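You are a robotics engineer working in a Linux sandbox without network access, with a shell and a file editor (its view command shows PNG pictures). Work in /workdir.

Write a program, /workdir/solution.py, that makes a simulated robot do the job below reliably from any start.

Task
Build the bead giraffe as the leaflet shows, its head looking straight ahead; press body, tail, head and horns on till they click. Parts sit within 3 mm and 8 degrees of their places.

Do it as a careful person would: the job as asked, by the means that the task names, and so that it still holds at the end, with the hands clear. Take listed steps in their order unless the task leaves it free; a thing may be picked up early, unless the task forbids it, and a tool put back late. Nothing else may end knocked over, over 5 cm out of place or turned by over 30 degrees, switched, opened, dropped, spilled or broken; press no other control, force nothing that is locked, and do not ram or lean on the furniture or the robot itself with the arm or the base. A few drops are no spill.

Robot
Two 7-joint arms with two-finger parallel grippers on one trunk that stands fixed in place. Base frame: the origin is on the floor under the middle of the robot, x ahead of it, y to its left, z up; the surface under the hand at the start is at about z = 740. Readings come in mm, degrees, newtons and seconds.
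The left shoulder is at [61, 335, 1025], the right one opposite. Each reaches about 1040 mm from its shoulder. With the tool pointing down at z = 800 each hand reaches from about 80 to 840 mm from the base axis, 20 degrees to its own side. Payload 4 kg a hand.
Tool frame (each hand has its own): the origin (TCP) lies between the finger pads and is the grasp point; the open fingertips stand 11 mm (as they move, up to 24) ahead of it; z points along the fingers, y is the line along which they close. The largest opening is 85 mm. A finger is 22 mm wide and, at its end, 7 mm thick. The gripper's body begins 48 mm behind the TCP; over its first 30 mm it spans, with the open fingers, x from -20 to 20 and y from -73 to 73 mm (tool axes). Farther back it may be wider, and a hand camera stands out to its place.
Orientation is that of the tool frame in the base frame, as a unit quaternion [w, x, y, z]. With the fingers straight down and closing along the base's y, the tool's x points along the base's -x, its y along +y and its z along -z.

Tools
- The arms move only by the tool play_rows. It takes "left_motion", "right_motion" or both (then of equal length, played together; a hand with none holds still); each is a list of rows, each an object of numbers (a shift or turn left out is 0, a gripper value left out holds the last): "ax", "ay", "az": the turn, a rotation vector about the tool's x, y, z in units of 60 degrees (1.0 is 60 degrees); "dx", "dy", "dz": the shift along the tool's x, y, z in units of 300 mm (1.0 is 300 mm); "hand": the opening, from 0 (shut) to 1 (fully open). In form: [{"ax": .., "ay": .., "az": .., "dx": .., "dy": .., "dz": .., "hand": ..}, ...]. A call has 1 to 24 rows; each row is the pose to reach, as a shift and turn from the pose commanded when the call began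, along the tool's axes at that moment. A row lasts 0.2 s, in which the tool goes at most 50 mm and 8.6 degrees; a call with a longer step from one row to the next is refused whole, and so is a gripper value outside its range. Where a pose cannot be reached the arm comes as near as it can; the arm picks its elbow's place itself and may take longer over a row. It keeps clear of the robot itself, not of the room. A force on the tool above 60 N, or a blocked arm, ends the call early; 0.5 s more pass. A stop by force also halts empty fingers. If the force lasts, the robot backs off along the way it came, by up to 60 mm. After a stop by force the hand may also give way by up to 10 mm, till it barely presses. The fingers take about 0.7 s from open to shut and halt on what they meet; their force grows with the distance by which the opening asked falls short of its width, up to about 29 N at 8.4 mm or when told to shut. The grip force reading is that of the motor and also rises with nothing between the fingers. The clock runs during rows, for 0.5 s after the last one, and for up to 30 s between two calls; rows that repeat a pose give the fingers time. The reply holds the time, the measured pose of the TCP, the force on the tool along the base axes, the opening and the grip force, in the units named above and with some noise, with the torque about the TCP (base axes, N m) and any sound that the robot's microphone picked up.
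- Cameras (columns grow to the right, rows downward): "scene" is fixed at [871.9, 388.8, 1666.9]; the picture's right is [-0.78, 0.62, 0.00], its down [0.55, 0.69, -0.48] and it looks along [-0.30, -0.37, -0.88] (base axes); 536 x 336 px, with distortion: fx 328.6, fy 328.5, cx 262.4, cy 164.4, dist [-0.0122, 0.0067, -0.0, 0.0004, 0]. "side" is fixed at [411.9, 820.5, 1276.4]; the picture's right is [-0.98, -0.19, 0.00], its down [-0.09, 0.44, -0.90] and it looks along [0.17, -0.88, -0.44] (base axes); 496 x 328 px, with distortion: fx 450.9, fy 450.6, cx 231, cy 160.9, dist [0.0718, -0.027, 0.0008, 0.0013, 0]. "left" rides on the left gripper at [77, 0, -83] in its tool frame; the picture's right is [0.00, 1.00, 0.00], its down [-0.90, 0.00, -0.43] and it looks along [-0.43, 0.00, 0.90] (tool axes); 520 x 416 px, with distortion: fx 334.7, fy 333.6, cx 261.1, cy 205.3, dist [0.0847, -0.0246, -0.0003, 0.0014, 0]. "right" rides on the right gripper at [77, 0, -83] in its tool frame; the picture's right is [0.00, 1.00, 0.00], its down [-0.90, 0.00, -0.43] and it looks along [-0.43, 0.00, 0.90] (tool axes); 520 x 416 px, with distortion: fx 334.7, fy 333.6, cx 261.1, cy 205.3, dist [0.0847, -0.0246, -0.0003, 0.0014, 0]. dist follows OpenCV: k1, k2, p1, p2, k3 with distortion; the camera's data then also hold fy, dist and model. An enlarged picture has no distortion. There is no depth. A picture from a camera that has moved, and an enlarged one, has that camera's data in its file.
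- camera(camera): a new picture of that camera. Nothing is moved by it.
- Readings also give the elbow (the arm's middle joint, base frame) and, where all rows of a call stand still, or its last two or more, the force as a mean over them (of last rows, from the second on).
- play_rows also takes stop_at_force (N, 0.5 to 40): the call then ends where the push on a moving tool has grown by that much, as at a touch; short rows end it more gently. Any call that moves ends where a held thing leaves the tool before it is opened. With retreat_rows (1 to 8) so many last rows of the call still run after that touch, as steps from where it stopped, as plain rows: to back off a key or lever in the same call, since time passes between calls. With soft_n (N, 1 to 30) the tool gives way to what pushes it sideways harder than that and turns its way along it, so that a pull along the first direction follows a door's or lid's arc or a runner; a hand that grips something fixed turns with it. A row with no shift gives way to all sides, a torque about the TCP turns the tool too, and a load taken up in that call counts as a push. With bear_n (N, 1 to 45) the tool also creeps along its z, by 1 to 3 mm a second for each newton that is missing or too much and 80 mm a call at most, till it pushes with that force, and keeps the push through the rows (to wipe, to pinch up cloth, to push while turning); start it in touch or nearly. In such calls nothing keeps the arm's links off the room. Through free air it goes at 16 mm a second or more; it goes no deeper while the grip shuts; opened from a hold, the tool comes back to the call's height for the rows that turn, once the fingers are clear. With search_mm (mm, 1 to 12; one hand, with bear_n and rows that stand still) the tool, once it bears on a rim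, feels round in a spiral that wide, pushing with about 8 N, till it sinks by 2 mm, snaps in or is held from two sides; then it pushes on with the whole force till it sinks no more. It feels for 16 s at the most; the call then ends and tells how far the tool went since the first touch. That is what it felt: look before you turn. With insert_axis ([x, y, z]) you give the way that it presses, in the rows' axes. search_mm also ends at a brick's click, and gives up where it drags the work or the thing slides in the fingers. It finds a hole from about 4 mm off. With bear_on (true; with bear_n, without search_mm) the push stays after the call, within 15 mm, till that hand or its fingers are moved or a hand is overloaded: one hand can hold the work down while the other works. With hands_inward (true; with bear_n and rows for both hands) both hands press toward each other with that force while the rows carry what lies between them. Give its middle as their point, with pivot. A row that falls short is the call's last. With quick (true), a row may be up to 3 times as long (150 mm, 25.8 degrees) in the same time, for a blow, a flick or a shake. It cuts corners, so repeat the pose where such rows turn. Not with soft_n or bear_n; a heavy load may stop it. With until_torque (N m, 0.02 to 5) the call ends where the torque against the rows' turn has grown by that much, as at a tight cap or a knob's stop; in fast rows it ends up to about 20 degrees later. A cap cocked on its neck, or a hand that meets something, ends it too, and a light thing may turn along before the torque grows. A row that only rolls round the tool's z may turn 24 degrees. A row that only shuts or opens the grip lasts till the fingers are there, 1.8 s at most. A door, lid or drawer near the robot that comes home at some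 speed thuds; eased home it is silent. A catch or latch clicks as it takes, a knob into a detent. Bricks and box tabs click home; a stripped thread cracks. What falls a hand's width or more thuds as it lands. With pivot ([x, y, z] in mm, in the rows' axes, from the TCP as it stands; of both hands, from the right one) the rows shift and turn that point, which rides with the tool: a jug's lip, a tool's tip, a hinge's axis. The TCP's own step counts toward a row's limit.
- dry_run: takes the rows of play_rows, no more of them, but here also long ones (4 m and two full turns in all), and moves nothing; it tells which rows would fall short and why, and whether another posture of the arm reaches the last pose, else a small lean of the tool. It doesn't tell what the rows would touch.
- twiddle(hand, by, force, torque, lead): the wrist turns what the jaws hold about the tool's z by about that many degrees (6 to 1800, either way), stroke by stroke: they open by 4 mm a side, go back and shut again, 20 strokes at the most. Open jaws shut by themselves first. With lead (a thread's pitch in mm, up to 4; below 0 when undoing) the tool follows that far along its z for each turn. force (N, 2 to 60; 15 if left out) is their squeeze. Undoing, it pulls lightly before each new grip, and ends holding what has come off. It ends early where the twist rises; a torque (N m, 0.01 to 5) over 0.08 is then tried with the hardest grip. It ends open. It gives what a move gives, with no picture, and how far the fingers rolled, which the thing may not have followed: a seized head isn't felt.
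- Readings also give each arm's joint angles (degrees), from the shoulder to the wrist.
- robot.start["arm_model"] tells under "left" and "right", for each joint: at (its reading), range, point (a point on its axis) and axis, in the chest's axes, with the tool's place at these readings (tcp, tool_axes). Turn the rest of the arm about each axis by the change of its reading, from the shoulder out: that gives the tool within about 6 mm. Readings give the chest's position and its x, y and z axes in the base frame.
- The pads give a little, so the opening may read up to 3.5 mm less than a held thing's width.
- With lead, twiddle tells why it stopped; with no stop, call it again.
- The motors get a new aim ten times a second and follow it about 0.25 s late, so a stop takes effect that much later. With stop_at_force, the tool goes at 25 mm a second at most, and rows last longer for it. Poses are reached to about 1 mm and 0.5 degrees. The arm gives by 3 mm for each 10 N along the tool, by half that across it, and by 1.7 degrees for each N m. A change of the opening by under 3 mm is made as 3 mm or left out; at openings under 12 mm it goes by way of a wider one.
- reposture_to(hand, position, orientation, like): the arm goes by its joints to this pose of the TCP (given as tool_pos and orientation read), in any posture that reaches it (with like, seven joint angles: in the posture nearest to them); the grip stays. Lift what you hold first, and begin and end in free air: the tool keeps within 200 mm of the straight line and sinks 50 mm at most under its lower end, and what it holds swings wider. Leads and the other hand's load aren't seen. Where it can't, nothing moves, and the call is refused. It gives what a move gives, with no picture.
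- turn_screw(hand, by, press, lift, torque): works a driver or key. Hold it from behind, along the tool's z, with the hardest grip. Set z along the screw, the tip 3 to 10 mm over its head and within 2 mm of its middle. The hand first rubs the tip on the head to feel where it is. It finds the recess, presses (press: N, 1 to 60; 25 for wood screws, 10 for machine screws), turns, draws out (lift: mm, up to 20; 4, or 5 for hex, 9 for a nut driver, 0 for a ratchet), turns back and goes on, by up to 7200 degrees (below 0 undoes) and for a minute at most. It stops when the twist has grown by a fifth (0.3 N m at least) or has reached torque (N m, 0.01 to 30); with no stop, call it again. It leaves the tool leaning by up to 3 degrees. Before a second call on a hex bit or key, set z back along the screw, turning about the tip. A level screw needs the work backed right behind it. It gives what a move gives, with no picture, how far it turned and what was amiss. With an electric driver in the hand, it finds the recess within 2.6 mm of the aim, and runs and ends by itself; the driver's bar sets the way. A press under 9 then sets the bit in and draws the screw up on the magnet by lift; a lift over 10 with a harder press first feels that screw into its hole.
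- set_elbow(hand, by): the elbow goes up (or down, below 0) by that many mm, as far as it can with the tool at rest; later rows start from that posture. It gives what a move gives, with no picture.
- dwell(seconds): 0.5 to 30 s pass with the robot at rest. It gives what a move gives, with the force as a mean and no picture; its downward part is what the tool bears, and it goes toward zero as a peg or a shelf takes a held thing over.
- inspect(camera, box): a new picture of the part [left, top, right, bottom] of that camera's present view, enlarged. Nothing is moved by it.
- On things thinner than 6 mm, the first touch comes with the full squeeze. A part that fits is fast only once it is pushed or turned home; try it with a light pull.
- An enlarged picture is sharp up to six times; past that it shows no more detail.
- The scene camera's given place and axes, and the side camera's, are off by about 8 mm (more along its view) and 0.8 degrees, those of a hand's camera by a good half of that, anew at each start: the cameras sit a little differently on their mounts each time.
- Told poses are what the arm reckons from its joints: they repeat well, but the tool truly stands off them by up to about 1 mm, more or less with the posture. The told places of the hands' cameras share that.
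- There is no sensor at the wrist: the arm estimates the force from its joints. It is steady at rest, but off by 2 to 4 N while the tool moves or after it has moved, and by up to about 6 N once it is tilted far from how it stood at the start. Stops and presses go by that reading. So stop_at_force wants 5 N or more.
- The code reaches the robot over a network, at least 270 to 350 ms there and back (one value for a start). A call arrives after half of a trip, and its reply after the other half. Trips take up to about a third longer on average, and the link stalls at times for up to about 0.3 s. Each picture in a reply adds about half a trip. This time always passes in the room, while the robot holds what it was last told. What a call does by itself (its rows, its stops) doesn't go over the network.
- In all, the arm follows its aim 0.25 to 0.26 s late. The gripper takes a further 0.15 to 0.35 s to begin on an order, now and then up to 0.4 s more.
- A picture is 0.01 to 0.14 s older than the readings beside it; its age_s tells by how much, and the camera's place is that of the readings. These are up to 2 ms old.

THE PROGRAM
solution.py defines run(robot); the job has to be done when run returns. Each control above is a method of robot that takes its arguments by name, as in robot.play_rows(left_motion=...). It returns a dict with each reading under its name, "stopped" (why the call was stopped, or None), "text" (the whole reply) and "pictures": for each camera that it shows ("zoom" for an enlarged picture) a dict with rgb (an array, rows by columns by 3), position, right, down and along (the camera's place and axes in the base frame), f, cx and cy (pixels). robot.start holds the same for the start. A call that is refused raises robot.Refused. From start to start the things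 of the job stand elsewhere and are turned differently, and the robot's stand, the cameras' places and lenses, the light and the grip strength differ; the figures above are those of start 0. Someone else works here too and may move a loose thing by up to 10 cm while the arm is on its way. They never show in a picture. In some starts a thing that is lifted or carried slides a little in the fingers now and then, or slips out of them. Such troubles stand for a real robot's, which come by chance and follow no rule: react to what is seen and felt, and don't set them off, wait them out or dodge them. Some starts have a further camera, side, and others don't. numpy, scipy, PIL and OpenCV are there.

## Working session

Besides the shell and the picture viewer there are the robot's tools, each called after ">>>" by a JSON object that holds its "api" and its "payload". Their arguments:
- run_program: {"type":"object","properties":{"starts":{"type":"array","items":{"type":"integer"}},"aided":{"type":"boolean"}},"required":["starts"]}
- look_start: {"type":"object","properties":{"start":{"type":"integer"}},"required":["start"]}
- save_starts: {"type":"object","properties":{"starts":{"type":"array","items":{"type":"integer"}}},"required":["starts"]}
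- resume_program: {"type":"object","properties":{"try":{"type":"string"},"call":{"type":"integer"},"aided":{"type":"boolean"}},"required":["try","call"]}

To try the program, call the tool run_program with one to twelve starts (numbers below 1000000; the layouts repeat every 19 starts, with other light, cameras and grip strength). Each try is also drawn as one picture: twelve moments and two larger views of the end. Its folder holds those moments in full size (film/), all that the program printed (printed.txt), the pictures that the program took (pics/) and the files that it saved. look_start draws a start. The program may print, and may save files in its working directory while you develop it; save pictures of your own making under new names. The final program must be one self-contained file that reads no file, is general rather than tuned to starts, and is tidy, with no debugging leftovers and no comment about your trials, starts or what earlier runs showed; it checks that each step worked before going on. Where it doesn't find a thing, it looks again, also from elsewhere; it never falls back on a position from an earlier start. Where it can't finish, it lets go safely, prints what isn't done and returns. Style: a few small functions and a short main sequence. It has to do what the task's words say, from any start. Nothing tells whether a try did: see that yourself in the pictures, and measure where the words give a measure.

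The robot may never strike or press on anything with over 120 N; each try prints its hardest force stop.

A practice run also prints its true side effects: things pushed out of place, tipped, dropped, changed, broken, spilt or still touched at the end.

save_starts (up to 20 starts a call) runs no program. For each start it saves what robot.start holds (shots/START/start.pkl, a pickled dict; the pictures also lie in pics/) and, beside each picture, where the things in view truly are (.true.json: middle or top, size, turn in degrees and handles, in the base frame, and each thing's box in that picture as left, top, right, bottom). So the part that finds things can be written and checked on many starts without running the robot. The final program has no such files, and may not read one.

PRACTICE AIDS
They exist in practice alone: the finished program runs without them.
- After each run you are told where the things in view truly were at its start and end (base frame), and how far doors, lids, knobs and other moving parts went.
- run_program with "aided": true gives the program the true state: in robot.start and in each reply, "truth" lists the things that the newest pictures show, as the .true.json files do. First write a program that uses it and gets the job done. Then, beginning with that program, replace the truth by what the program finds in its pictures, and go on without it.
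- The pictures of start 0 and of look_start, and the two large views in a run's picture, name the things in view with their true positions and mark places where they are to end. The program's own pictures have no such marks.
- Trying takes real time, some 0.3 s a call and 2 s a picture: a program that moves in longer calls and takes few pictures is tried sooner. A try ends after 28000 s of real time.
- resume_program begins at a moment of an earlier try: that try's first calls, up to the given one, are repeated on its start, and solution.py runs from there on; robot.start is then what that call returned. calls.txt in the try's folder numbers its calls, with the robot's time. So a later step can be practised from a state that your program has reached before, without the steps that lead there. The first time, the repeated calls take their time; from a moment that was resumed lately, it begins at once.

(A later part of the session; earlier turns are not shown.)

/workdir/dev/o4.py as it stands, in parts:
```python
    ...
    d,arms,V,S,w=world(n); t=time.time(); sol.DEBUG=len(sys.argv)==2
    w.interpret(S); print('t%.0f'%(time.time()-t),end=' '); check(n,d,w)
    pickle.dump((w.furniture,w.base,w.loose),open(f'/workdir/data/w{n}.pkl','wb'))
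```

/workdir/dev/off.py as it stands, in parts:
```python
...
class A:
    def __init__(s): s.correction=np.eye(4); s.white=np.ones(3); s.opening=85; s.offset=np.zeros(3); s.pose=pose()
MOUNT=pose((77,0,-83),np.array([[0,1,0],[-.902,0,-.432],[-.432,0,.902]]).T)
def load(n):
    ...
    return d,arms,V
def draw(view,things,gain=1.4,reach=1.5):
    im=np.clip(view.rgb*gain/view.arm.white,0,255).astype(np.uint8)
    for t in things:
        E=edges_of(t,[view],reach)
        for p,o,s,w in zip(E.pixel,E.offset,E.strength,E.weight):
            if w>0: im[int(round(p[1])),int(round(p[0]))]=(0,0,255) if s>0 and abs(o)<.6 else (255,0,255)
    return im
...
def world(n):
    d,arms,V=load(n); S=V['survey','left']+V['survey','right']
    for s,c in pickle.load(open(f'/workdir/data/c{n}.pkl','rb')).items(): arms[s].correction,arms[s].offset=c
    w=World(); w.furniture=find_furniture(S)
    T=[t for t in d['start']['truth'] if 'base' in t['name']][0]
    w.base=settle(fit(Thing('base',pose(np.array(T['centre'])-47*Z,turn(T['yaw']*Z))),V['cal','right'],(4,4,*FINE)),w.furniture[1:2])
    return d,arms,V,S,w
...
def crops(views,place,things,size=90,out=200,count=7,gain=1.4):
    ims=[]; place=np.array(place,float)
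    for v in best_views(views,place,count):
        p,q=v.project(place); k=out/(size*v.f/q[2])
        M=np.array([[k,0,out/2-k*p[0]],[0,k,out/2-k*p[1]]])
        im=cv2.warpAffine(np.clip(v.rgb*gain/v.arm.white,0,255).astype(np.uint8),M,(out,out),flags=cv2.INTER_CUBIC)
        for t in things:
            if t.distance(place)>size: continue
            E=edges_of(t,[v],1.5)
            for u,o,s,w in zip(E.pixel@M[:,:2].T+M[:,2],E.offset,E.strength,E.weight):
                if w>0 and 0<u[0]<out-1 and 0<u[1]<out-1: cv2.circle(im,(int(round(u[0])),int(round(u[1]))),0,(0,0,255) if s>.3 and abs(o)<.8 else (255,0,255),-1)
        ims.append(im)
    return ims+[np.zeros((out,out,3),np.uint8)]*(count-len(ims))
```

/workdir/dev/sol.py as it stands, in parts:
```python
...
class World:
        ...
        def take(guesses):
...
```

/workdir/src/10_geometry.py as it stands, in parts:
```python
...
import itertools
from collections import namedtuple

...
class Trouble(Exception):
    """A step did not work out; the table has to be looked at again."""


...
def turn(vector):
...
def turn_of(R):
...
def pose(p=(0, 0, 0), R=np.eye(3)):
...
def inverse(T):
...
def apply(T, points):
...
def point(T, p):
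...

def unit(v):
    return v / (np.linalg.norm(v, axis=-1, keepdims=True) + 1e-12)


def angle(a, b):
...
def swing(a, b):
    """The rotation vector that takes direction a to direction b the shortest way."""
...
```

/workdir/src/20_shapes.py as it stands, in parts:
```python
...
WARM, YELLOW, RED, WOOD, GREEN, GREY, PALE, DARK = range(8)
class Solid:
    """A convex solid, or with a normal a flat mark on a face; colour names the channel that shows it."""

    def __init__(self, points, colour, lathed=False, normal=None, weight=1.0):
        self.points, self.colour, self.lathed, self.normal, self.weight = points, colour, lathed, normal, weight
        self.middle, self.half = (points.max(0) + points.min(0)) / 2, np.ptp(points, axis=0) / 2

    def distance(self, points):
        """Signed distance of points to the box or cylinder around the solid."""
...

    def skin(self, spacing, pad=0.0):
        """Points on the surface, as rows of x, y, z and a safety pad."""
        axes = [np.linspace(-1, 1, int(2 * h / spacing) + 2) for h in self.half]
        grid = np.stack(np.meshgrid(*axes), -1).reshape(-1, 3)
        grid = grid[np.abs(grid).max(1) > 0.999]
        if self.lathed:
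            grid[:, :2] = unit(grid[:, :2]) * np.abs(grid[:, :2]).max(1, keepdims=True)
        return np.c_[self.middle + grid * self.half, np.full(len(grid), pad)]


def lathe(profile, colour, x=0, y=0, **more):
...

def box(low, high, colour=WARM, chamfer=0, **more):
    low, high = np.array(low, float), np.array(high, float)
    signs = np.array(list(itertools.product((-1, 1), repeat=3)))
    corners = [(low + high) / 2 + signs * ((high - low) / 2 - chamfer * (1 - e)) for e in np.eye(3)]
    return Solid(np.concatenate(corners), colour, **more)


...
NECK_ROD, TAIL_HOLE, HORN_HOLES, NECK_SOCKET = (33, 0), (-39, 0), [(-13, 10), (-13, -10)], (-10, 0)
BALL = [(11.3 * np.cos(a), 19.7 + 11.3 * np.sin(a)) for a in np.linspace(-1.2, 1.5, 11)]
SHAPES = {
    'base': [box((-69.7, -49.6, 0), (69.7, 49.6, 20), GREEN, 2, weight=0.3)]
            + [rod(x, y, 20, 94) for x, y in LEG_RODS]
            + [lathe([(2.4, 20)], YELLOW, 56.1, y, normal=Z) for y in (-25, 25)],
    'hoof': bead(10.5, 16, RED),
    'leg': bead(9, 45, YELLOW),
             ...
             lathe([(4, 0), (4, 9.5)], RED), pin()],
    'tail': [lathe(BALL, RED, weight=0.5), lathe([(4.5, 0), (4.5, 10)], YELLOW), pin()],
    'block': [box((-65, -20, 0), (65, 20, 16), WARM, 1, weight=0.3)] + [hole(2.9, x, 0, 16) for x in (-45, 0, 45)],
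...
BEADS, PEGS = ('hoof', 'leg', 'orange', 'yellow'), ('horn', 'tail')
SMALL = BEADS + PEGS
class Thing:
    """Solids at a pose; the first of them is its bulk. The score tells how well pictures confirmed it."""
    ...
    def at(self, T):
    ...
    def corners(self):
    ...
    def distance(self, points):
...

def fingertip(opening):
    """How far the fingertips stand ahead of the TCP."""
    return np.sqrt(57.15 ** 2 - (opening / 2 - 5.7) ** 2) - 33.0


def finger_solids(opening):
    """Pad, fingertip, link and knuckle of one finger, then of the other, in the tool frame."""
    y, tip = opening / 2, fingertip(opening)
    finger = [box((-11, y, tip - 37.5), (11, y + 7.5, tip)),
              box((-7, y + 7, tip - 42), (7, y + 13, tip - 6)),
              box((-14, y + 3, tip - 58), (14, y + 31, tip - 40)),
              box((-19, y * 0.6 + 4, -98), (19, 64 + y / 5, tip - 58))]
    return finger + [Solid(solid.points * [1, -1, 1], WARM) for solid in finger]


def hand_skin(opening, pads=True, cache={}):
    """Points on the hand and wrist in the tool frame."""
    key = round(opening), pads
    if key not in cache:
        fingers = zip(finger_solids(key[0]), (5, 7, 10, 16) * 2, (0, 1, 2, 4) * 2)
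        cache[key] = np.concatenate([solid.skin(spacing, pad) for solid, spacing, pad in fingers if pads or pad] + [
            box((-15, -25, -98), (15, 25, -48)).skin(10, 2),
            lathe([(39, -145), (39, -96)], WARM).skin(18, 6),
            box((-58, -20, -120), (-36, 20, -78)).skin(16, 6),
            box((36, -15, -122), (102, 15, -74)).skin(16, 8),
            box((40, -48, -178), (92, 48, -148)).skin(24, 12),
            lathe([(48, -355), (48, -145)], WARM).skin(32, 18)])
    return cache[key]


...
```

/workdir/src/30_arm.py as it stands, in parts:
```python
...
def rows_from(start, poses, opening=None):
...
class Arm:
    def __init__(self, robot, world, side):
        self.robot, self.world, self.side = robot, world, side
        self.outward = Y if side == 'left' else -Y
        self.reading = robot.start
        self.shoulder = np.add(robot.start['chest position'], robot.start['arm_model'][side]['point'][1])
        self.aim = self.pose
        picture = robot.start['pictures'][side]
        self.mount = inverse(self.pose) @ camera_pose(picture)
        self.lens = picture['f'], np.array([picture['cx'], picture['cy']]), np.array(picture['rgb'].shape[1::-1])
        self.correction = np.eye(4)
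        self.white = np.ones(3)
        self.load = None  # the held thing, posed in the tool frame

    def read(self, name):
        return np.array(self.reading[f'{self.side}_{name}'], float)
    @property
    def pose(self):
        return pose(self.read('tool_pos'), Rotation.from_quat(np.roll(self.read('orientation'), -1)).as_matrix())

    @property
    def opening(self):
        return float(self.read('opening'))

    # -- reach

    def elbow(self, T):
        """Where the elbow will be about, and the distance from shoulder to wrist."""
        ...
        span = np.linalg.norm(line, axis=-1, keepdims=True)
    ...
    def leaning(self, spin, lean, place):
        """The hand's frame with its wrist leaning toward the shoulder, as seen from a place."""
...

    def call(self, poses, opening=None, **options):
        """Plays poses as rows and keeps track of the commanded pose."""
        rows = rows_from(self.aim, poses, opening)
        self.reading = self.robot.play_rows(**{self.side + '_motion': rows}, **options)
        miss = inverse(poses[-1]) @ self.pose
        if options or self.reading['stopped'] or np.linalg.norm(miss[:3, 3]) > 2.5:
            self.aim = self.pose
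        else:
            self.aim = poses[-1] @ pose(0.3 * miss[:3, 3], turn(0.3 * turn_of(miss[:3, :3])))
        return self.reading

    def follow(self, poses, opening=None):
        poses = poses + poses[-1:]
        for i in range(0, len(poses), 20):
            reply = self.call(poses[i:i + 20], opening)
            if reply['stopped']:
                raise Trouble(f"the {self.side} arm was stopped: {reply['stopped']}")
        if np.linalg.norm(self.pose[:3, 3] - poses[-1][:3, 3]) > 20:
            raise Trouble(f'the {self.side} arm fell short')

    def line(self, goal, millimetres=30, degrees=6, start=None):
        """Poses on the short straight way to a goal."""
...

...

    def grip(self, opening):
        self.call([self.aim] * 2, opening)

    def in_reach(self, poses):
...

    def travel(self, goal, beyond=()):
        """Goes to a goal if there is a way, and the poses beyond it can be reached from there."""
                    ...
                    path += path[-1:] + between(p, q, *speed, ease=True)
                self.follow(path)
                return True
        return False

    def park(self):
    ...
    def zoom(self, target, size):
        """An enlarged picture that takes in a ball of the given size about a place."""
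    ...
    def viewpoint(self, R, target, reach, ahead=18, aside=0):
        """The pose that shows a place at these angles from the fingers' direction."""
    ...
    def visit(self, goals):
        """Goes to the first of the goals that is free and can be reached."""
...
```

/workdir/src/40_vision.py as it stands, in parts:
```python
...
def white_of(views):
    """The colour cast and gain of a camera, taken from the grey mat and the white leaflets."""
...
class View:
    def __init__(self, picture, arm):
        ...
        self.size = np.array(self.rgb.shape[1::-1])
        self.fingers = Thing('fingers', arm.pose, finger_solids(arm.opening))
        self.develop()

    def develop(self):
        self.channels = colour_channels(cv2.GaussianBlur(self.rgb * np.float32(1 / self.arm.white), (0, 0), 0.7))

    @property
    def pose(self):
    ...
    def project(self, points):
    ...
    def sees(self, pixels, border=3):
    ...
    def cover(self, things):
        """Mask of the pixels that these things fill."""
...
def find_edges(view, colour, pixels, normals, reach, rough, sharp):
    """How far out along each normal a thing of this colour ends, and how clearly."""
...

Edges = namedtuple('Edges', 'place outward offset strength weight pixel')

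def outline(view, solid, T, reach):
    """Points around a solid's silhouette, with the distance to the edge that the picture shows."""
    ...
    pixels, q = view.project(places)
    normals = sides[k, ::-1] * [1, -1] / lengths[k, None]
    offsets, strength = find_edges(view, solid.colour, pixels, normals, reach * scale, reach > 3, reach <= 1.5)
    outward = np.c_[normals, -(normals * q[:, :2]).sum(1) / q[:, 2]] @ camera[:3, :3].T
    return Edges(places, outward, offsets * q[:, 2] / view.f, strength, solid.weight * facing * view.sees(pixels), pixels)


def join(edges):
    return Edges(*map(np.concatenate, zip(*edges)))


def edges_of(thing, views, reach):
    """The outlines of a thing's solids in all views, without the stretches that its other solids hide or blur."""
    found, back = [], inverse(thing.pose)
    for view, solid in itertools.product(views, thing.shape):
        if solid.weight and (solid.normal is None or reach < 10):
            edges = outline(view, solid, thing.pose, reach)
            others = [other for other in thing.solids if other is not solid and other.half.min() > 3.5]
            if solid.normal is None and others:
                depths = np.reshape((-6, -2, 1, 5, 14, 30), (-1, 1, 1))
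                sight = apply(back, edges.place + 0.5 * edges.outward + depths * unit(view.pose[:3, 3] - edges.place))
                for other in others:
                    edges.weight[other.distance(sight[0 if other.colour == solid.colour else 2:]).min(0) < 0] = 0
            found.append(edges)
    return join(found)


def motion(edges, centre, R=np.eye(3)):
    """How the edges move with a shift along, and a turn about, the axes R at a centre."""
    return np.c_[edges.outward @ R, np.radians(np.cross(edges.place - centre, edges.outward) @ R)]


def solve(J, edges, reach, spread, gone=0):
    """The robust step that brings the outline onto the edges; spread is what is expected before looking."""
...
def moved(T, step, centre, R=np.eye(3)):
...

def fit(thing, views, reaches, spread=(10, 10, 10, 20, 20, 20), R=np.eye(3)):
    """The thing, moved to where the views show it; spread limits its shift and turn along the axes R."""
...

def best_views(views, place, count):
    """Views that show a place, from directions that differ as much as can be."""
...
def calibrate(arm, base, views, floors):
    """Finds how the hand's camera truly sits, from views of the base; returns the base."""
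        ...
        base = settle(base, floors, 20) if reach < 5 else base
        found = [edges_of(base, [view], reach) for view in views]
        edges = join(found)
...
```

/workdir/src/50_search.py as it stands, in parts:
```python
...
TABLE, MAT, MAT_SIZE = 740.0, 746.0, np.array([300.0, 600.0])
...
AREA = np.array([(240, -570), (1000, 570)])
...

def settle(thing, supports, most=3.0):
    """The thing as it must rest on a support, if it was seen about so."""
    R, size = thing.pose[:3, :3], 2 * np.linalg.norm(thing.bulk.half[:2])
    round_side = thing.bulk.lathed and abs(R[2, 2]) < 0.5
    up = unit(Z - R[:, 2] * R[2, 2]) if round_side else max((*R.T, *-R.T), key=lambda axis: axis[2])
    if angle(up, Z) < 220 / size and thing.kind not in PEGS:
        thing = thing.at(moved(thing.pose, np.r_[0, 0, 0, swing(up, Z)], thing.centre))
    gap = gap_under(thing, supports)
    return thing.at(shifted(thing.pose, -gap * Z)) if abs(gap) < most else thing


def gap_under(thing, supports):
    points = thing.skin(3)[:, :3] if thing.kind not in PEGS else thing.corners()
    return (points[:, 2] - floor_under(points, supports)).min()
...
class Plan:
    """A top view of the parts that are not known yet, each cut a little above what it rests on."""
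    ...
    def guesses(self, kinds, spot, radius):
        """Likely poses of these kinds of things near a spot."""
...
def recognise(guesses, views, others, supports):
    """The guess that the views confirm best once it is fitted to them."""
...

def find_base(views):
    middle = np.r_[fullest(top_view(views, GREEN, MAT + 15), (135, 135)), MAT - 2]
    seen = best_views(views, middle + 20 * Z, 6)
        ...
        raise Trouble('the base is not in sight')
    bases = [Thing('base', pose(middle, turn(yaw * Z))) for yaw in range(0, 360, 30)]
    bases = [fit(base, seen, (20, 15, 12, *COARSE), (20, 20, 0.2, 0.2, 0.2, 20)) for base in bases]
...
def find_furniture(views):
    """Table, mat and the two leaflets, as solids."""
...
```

```bash
cd /workdir
python3 - <<'E'
s=open('src/20_shapes.py').read()
s=s.replace('''    def __init__(self, points, colour, lathed=False, normal=None, weight=1.0):
        self.points, self.colour, self.lathed, self.normal, self.weight = points, colour, lathed, normal, weight
        self.middle, self.half = (points.max(0) + points.min(0)) / 2, np.ptp(points, axis=0) / 2
''','''    def __init__(self, points, colour, lathed=False, normal=None, weight=1.0, fur=0.0):
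        self.points, self.colour, self.lathed, self.normal = points, colour, lathed, normal
        self.weight, self.fur = weight, fur
        self.middle, self.half = (points.max(0) + points.min(0)) / 2, np.ptp(points, axis=0) / 2

    def shifted(self, offset):
        return Solid(self.points + offset, self.colour, self.lathed, self.normal, self.weight, self.fur)
''')
s=s.replace('''    def skin(self, spacing, pad=0.0):''','''    def entry(self, origin, rays):
        """How far rays from an origin run before they enter that box or cylinder; infinite if they miss it."""
        start = origin - self.middle
        with np.errstate(all='ignore'):
            middle, half = -start / rays, self.half / np.abs(rays)
            if self.lathed:
                slope = (rays[:, :2] ** 2).sum(1, keepdims=True)
                middle[:, :2] = -rays[:, :2] @ start[:2, None] / slope
                half[:, :2] = np.sqrt(middle[:, :2] ** 2 - (start[:2] @ start[:2] - self.half[0] ** 2) / slope)
            near, far = (middle - half).max(1), (middle + half).min(1)
            return np.where((near < far) & (far > 0), near, np.inf)

    def skin(self, spacing, pad=0.0):''')
s=s.replace("def box(low, high, colour=WARM,","def box(low, high, colour=DARK,").replace("[1, -1, 1], WARM)","[1, -1, 1], DARK)").replace("(39, -96)], WARM)","(39, -96)], DARK)").replace("(48, -145)], WARM)","(48, -145)], DARK)")
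s=s.replace("BALL = [(11.3 * np.cos(a), 19.7 + 11.3 * np.sin(a)) for a in np.linspace(-1.2, 1.5, 11)]","BALL = [(9 * np.cos(a), 19.7 + 9 * np.sin(a)) for a in np.linspace(-1.5, 1.5, 13)]")
s=s.replace("lathe(BALL, RED, weight=0.5)","lathe(BALL, RED, weight=0.5, fur=2.3)")
s=s.replace('''def fingertip(''','''def entries(things, origin, rays):
    """For each solid of the things, the solid and where rays from an origin enter it."""
    for thing in things:
        start, local = point(inverse(thing.pose), origin), rays @ thing.pose[:3, :3]
        for solid in thing.solids:
            yield solid, solid.entry(start, local)


def in_sight(points, eye, things):
    depths = np.linalg.norm(points - eye, axis=1)
    return np.all([entry > depths - 2.5 for _, entry in entries(things, eye, unit(points - eye))], axis=0)


def fingertip(''')
open('src/20_shapes.py','w').write(s)

s=open('src/40_vision.py').read()
s=s.replace("Edges = namedtuple('Edges', 'place outward offset strength weight pixel')","Edges = namedtuple('Edges', 'place outward offset strength weight solid colour')")
a=s.index("    normals = sides[k, ::-1]"); b=s.index("def motion(")
s=s[:a]+'''    normals = sides[k, ::-1] * [1, -1] / lengths[k, None]
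    pixels += normals * solid.fur * scale
    offsets, strength = find_edges(view, solid.colour, pixels, normals, reach * scale, reach > 3, reach <= 1.5)
    outward = np.c_[normals, -(normals * q[:, :2]).sum(1) / q[:, 2]] @ camera[:3, :3].T
    weight = solid.weight * facing * view.sees(pixels) * (q[:, 2] > 30)
    return Edges(places, outward, offsets * q[:, 2] / view.f, strength, weight, np.full(n, solid), np.full(n, solid.colour))


def join(edges):
    return Edges(*map(np.concatenate, zip(*edges)))


def unhidden(edges, view, things):
    """The edges, with no weight where the things hide them and little where they back them in a like colour."""
    eye, weight = view.pose[:3, 3], edges.weight.copy()
    sight = edges.place + 0.6 * edges.outward - eye
    depth, backed = np.linalg.norm(sight, axis=1), np.zeros(len(weight), bool)
    for solid, entry in entries(things, eye, unit(sight)):
        met = np.isfinite(entry) & (edges.solid != solid)
        weight[met & (entry < depth - 2.5)] = 0
        if solid.colour <= WOOD:
            backed |= met & (edges.colour <= WOOD) & ((edges.colour == WARM) | ((edges.colour == RED) == (solid.colour == RED)))
    return edges._replace(weight=weight * np.where(backed, 0.2, 1))


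def edges_of(thing, view, reach, others=()):
    """The outlines of a thing's solids and marks in a view."""
    solids = [solid for solid in thing.shape if solid.weight and (solid.normal is None or reach < 10)]
    return unhidden(join([outline(view, solid, thing.pose, reach) for solid in solids]), view, [thing, *others])


'''+s[b:]
a=s.index("def fit("); b=s.index("def best_views(")
s=s[:a]+'''def fit(thing, views, reaches, spread=(10, 10, 10, 20, 20, 20), R=np.eye(3), others=(), focus=None):
    """The thing, moved to where the views show it.

    Spread limits its shift and turn along the axes R, and edges near the points of focus count most.
    """
    gone = np.zeros(6)
    for reach in reaches:
        edges = join([edges_of(thing, view, reach, others) for view in views])
        centre = thing.centre if focus is None else apply(thing.pose, focus).mean(0)
        if focus is not None:
            away = np.linalg.norm(edges.place[:, None] - apply(thing.pose, focus), axis=2).min(1)
            edges = edges._replace(weight=edges.weight * 3 / (1 + (away / 20) ** 2) ** 2)
        step = solve(motion(edges, centre, R), edges, reach, spread, gone)
        thing, gone = thing.at(moved(thing.pose, step, centre, R)), gone + step
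    return thing


def match(thing, views, others=()):
    """The share of a thing's outline that the views confirm, leaving out what others cover."""
    found, visible, whole = 0.0, 0.0, 1e-9
    for view in views:
        own = edges_of(thing, view, 1.5)
        edges = unhidden(own, view, [view.fingers, *others])
        J = edges.outward @ view.pose[:3, :2]
        miss = edges.offset - J @ solve(J, edges, 3, (0.6, 0.6))
        found += edges.weight @ (edges.strength / (1 + (miss / 0.7) ** 2))
        visible, whole = visible + edges.weight.sum(), whole + own.weight.sum()
    return found / max(visible, whole / 2)


'''+s[b:]
s=s.replace("edges_of(base, [view], reach)","edges_of(base, view, reach)")
s=s.replace("        self.fingers = Thing('fingers', arm.pose, finger_solids(arm.opening))","        self.fingers = arm.fingers(arm.pose)")
open('src/40_vision.py','w').write(s)

s=open('src/30_arm.py').read()
s=s.replace('''        self.reading = robot.start
''','''        self.reading, self.offset = robot.start, np.zeros(3)
''').replace('''        self.aim = self.pose
        picture =''','''        self.aim, self.readings = self.pose, 1  # the commanded pose, and how many readings vouch for it
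        picture =''')
s=s.replace('''        self.load = None  # the held thing, posed in the tool frame
''','''        self.load = None  # the held thing, posed in the tool frame
        self.source = None  # the pose in which the hand took it
''')
s=s.replace('''        return pose(self.read('tool_pos'), Rotation.from_quat(np.roll(self.read('orientation'), -1)).as_matrix())
''','''        R = Rotation.from_quat(np.roll(self.read('orientation'), -1)).as_matrix()
        return pose(self.read('tool_pos') + self.offset, R)
''')
s=s.replace('''    # -- reach
''','''    def fingers(self, T):
        return Thing('fingers', T, finger_solids(self.opening))

    def held(self, T):
        """The held thing as it lies in the room when the hand is at a pose."""
        return self.load.at(T @ self.load.pose)

    # -- reach
''')
a=s.index("    def call("); b=s.index("    def line(")
s=s[:a]+'''    def call(self, poses, opening=None, **options):
        """Plays poses as rows and keeps track of the commanded pose; returns why it was stopped, if it was."""
        rows = rows_from(self.aim, poses, opening)
        self.reading = self.robot.play_rows(**{self.side + '_motion': rows}, **options)
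        miss = inverse(poses[-1]) @ self.pose
        if self.reading['stopped'] or 'bear_n' in options or np.linalg.norm(miss[:3, 3]) > 2.5:
            self.aim, self.readings = self.pose, 1
        else:
            self.readings = min(self.readings + 1, 6)
            self.aim = poses[-1] @ pose(miss[:3, 3] / self.readings, turn(turn_of(miss[:3, :3]) / self.readings))
        return self.reading['stopped']

    def follow(self, poses, opening=None):
        poses = poses + poses[-1:]
        for i in range(0, len(poses), 20):
            if self.call(poses[i:i + 20], opening):
                raise Trouble(f"the {self.side} arm was stopped: {self.reading['stopped']}", self.pose[:3, 3])
        if np.linalg.norm(self.pose[:3, 3] - poses[-1][:3, 3]) > 20:
            raise Trouble(f'the {self.side} arm fell short')

'''+s[b:]
s=s.replace('''    def grip(self, opening):
        self.call([self.aim] * 2, opening)
''','''    def feel(self, goal, force, millimetres):
        """Moves straight to a goal unless the tool meets something; returns the distance that is left."""
        poses = self.line(goal, millimetres)
        for i in range(0, len(poses), 24):
            if self.call(poses[i:i + 24], stop_at_force=force):
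                return np.linalg.norm(goal[:3, 3] - self.pose[:3, 3])
        return 0.0

    def grip(self, opening):
        self.call([self.aim] * 3, opening)
''')
s=s.replace("    def travel(self, goal, beyond=()):","    def travel(self, goal, beyond=(), opening=None):").replace("                self.follow(path)\n","                self.follow(path, opening)\n")
open('src/30_arm.py','w').write(s)

s=open('src/10_geometry.py').read()
s=s.replace('''    """A step did not work out; the table has to be looked at again."""
''','''    """A step did not work out; the table has to be looked at again, first at the given place."""

    def __init__(self, message, place=None):
        super().__init__(message)
        self.place = place
''')
s=s.replace('''def unit(v):''','''def unit(v):''')
open('src/10_geometry.py','w').write(s)

s=open('src/50_search.py').read()
a=s.index("def settle("); b=s.index("def gap_under(")
s=s[:a]+'''def settle(thing, supports, most=3.0):
    """The thing as it must rest on a support, if it was seen about so."""
    R, half = thing.pose[:3, :3], thing.bulk.half
    lying = thing.bulk.lathed and abs(R[2, 2]) < 0.5
    up = unit(Z - R[:, 2] * R[2, 2]) if lying else max((*R.T, *-R.T), key=lambda axis: axis[2])
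    if thing.kind not in PEGS and angle(up, Z) < (125 / half.max() if lying or not thing.bulk.lathed else 12):
        thing = thing.at(moved(thing.pose, np.r_[0, 0, 0, swing(up, Z)], thing.centre))
    gap = gap_under(thing, supports)
    return thing.at(shifted(thing.pose, -gap * Z)) if abs(gap) < most else thing


'''+s[b:]
s=s.replace("points = thing.skin(3)[:, :3] if thing.kind not in PEGS else thing.corners()","points = thing.corners() if thing.kind in PEGS else apply(thing.pose, thing.bulk.skin(3)[:, :3])")
s=s.replace('''def find_base(views):
''','''def find_base(views, shape):
''').replace("Thing('base', pose(middle, turn(yaw * Z)))","Thing('base', pose(middle, turn(yaw * Z)), shape)")
open('src/50_search.py','w').write(s)
E
cat > src/60_world.py <<'E'
# ---------------------------------------------------------------- the table and what is on it

STOCK = Counter(body=1, block=1, head=1, hoof=4, leg=4, orange=3, yellow=3, horn=2, tail=1)
SURVEY = [(330, 400, 10), (520, 400, 10), (680, 400, 10), (660, 120, 10), (520, 120, 10), (330, 120, 10),
          (420, 200, 190), (570, 200, 190), (720, 200, 190)]
TILES = [(0, 0, 325, 260), (195, 0, 520, 260)]
BASE_VIEWS = [(200, 28, 0), (290, 0, 0), (200, 0, 0), (110, 0, 0), (110, 28, 0), (20, 0, 15), (20, 28, -10)]
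SURE, LIKELY = 0.6, 0.4


class World:
    def __init__(self, robot):
        self.arms = [Arm(robot, self, side) for side in ('left', 'right')]
        self.furniture = [Thing('unseen', pose(), [box((150, -700, 600), (1200, 700, TABLE + 150))]),
                          Thing('unseen', pose((800, 0, TABLE), turn(-55 * Y)), [box((0, -700, -300), (450, 700, 0))])]
        self.giraffe, self.built, self.loose = None, [], []

    @property
    def supports(self):
        return [self.furniture[1], self.giraffe]

    def things(self):
        return self.loose + [self.giraffe] * (self.giraffe is not None)

    def obstacles(self):
        return self.furniture + self.things()

    def around(self, thing):
        return [other for other in self.things() if other is not thing and other.distance(thing.centre) < 150]

    def missing(self):
        return STOCK - Counter(thing.kind for thing in self.loose + self.built)

    def use(self, arm):
        """Gets the other arm out of the way."""
        self.arms[arm is self.arms[0]].park()
        return arm

    # -- taking pictures

    def survey(self, arm):
        """Pictures of the arm's side of the table."""
        views, side = [], self.use(arm).outward[1]
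        for x, y, spin in SURVEY:
            places = [np.array([x, y * side, z]) for z in (1000, 1060)]
            if arm.visit(pose(p, arm.leaning(spin * side, lean + 18 * (x > 700), p)) for p in places for lean in range(0, 40, 6)):
                views += [arm.picture(tile) for tile in TILES]
        return views

    def orbit(self, arm, place, size, reach, angles):
        """Pictures of a place, one for each spin, lean and angle aside that the arm can take."""
        side = self.use(arm).outward[1]
        return [arm.zoom(place, size) for spin, lean, aside in angles
                if arm.visit(arm.viewpoint(arm.leaning(spin * side, tilt, place), place, far, 12, aside)
                             for far in (reach, reach + 70) for tilt in range(lean, 50, 7))]

    def look_over(self):
        """Calibrates the hand cameras and finds furniture, base and parts."""
        views = []
        for arm in self.arms:
            own = self.survey(arm)
            arm.white = white_of(own)
            views += [view.develop() for view in own]
        base, furniture, places = find_base(views, SHAPES['base']), find_furniture(views), []
        for arm in self.arms:
            close = self.orbit(arm, base.centre + 37 * Z, 150, 270, BASE_VIEWS)
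            base = calibrate(arm, base, close, furniture[1:2])
            if len(close) < 3 or match(base, close) < LIKELY:
                raise Trouble('the base was not seen well')
            places.append(base.centre)
        for arm, place in zip(self.arms, places):
            arm.offset = np.mean(places, 0) - place
            arm.aim = shifted(arm.aim, arm.offset)
        self.furniture, self.giraffe = find_furniture(views), base.at(shifted(base.pose, arm.offset))
        self.take_stock(views)

    def look_again(self):
        """Finds the giraffe and the loose parts anew."""
        views = [view for arm in self.arms for view in self.survey(arm)]
        self.giraffe = max((recognise([guess], views, [], self.supports[:1])
                            for guess in (self.giraffe, find_base(views, self.giraffe.shape))), key=lambda found: found.score)
        self.giraffe = settle(self.giraffe, self.supports[:1])
        self.take_stock(views)

    def look_closer(self, place, size=130):
        place = np.r_[place[:2], MAT + 10]
        arm = min(self.arms, key=lambda arm: np.linalg.norm(arm.shoulder - place))
        views = self.orbit(arm, place, size, 170 + size / 2, [(10, 20, 0), (70, 0, -15), (190, 0, 0), (250, 15, 15)])
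        self.interpret(views, place[:2] + [[-0.6 * size], [0.6 * size]])

    # -- making sense of them

    def plan(self, views, area):
        near = [thing for thing in self.things() if np.abs(thing.centre[:2] - area.mean(0)).max() < np.ptp(area, axis=0).max() / 2 + 150]
        return Plan(views, area, near, self.supports, self.furniture)

    def adopt(self, guesses, views, least):
        """Adds the best of the guesses to the loose things, if the views confirm it and its place is free."""
        thing = recognise(guesses, views, self.things(), self.supports)
        if thing and thing.score > least and all(other.distance(thing.centre) > 2 for other in self.obstacles()):
            self.loose.append(settle(thing, self.supports))

    def interpret(self, views, area):
        """Checks the known things in an area against new views, and looks for further ones."""
        for thing in list(self.loose):
            if (np.clip(thing.centre[:2], *area) == thing.centre[:2]).all() and len(best_views(views, thing.centre, 3)) > 2:
                self.loose.remove(thing)
                self.adopt([thing], views, SURE if thing.kind in SMALL else LIKELY)
        for kind in ('body', 'block', 'head'):
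            if self.missing()[kind]:
                self.adopt(self.plan(views, area).guesses([kind], area.mean(0), np.inf), views, LIKELY)
        for spot in self.plan(views, area).spots():
            plan = self.plan(best_views(views, spot, 9), spot[:2] + [[-48], [48]])
            self.adopt(plan.guesses(SMALL, spot, 14), views, LIKELY)

    def take_stock(self, views):
        """Interprets a survey, and looks closer at doubtful things and, while parts are missing, at unexplained spots."""
        self.interpret(views, AREA)
        for thing in list(self.loose):
            if thing in self.loose and thing.kind in SMALL and thing.score < SURE:
                self.look_closer(thing.centre)
        visited = [np.zeros(3)]
        while self.missing() and len(visited) < 12:
            spots = [spot for spot in self.plan(views, AREA).spots() if np.linalg.norm(visited - spot, axis=1).min() > 30]
            if not spots:
                break
            visited.append(spots[0])
            self.look_closer(spots[0])


E
sed -i 's/from collections import namedtuple/from collections import Counter, namedtuple/' src/10_geometry.py
python3 - <<'E'
s=open('/workdir/src/40_vision.py').read()
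s=s.replace("(0, 0), 0.7))\n","(0, 0), 0.7))\n        return self\n")
open('/workdir/src/40_vision.py','w').write(s)
s=open('/workdir/dev/off.py').read()
s=s.replace("edges_of(t,[view],reach)","edges_of(t,view,reach,others)").replace("def draw(view,things,gain=1.4,reach=1.5):","def draw(view,things,gain=1.4,reach=1.5,others=()):").replace("zip(E.pixel,","zip(view.project(E.place)[0],").replace("edges_of(t,[v],1.5)","edges_of(t,v,1.5)").replace("E.pixel@","v.project(E.place)[0]@")
s=s.replace("s.pose=pose()","s.pose=pose()\n    fingers=Arm.fingers")
s=s.replace("w=World(); ","w=World.__new__(World); w.built=[]; w.loose=[]; ").replace("w.base","w.giraffe")
open('/workdir/dev/off.py','w').write(s)
E
sed -i 's/w\.base/w.giraffe/g; s/w.interpret(S)/w.interpret(S,AREA)/' dev/o4.py dev/o8.py dev/o9.py; python3 dev/build.py; cd dev; time bash all.sh o4.py
```

```text
1011 lines
t27 0 err max 1.3 mean 0.6 [] | block(0.81,0) head(0.72,0) tail(0.78,80) horn(0.73,88) horn(0.72,88)
t25 1 err max 2.3 mean 1.4 [] | block(0.69,0) head(0.70,0) tail(0.65,78) horn(0.75,90) horn(0.65,90)
t27 2 err max 1.5 mean 1.0 [] | block(0.77,0) head(0.68,0) tail(0.76,78) horn(0.61,90) horn(0.67,90)
t27 3 err max 1.2 mean 0.5 [] | block(0.86,0) head(0.72,0) tail(0.83,67) horn(0.76,88) horn(0.73,77)
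t27 4 err max 1.5 mean 1.0 [] | block(0.75,2) head(0.68,0) tail(0.65,79) horn(0.75,90) horn(0.64,90)
t26 5 err max 1.0 mean 0.6 [] | block(0.64,0) head(0.50,5) tail(0.70,93) horn(0.55,87) horn(0.59,91)
t27 6 err max 1.3 mean 0.9 [MISSING leg [859.0, 126.0, 768.0] 0] | block(0.75,0) tail(0.70,77) horn(0.65,92) horn(0.57,87)
t32 7 err max 0.9 mean 0.5 [] | block(0.72,0) head(0.65,6) tail(0.62,77) horn(0.51,92) horn(0.55,91)
t26 8 err max 1.5 mean 0.8 [] | block(0.76,2) head(0.72,0) tail(0.78,77) horn(0.57,91)
t31 9 err max 1.1 mean 0.5 [] | block(0.76,0) head(0.63,0) tail(0.68,77) horn(0.68,89) horn(0.60,89)
t24 10 err max 1.4 mean 0.9 [MISSING leg [858.0, 216.0, 768.0] 0, MISSING orange [867.0, 159.0, 751.0] 26] | block(0.80,2) head(0.44,0) orange(0.52,31)[864. 161. 758.] tail(0.74,78) horn(0.62,88) horn(0.70,91)
t25 11 err max 2.2 mean 1.1 [] | block(0.83,0) head(0.65,0) tail(0.68,79) horn(0.78,89) horn(0.71,90)
t26 12 err max 1.6 mean 1.2 [] | block(0.75,0) head(0.65,0) tail(0.65,81) horn(0.67,91) horn(0.73,89)
t26 13 err max 0.8 mean 0.5 [] | block(0.75,3) head(0.71,0) tail(0.73,87) horn(0.74,91) horn(0.65,90)
t26 14 err max 1.7 mean 0.6 [] | block(0.76,0) head(0.64,0) tail(0.65,79) horn(0.63,90)
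t28 15 err max 1.7 mean 1.0 [] | block(0.80,0) head(0.60,0) tail(0.77,80) horn(0.71,89) horn(0.68,89)
t27 16 err max 1.5 mean 0.7 [] | block(0.84,0) head(0.64,0) tail(0.78,78) horn(0.69,89) horn(0.71,89)
t26 17 err max 1.5 mean 0.6 [MISSING leg [832.0, 102.0, 759.0] 56] | block(0.80,0) head(0.74,0) tail(0.80,78) horn(0.68,89) horn(0.73,89)
t25 18 err max 3.8 mean 1.1 [MISSING orange [809.0, -127.0, 754.0] 0, body tilt 90/90 s0.49] | block(0.72,0) head(0.73,0) tail(0.61,77) horn(0.70,90) horn(0.65,93)
real	4m52.274s
user	8m46.867s
sys	0m3.281s
```

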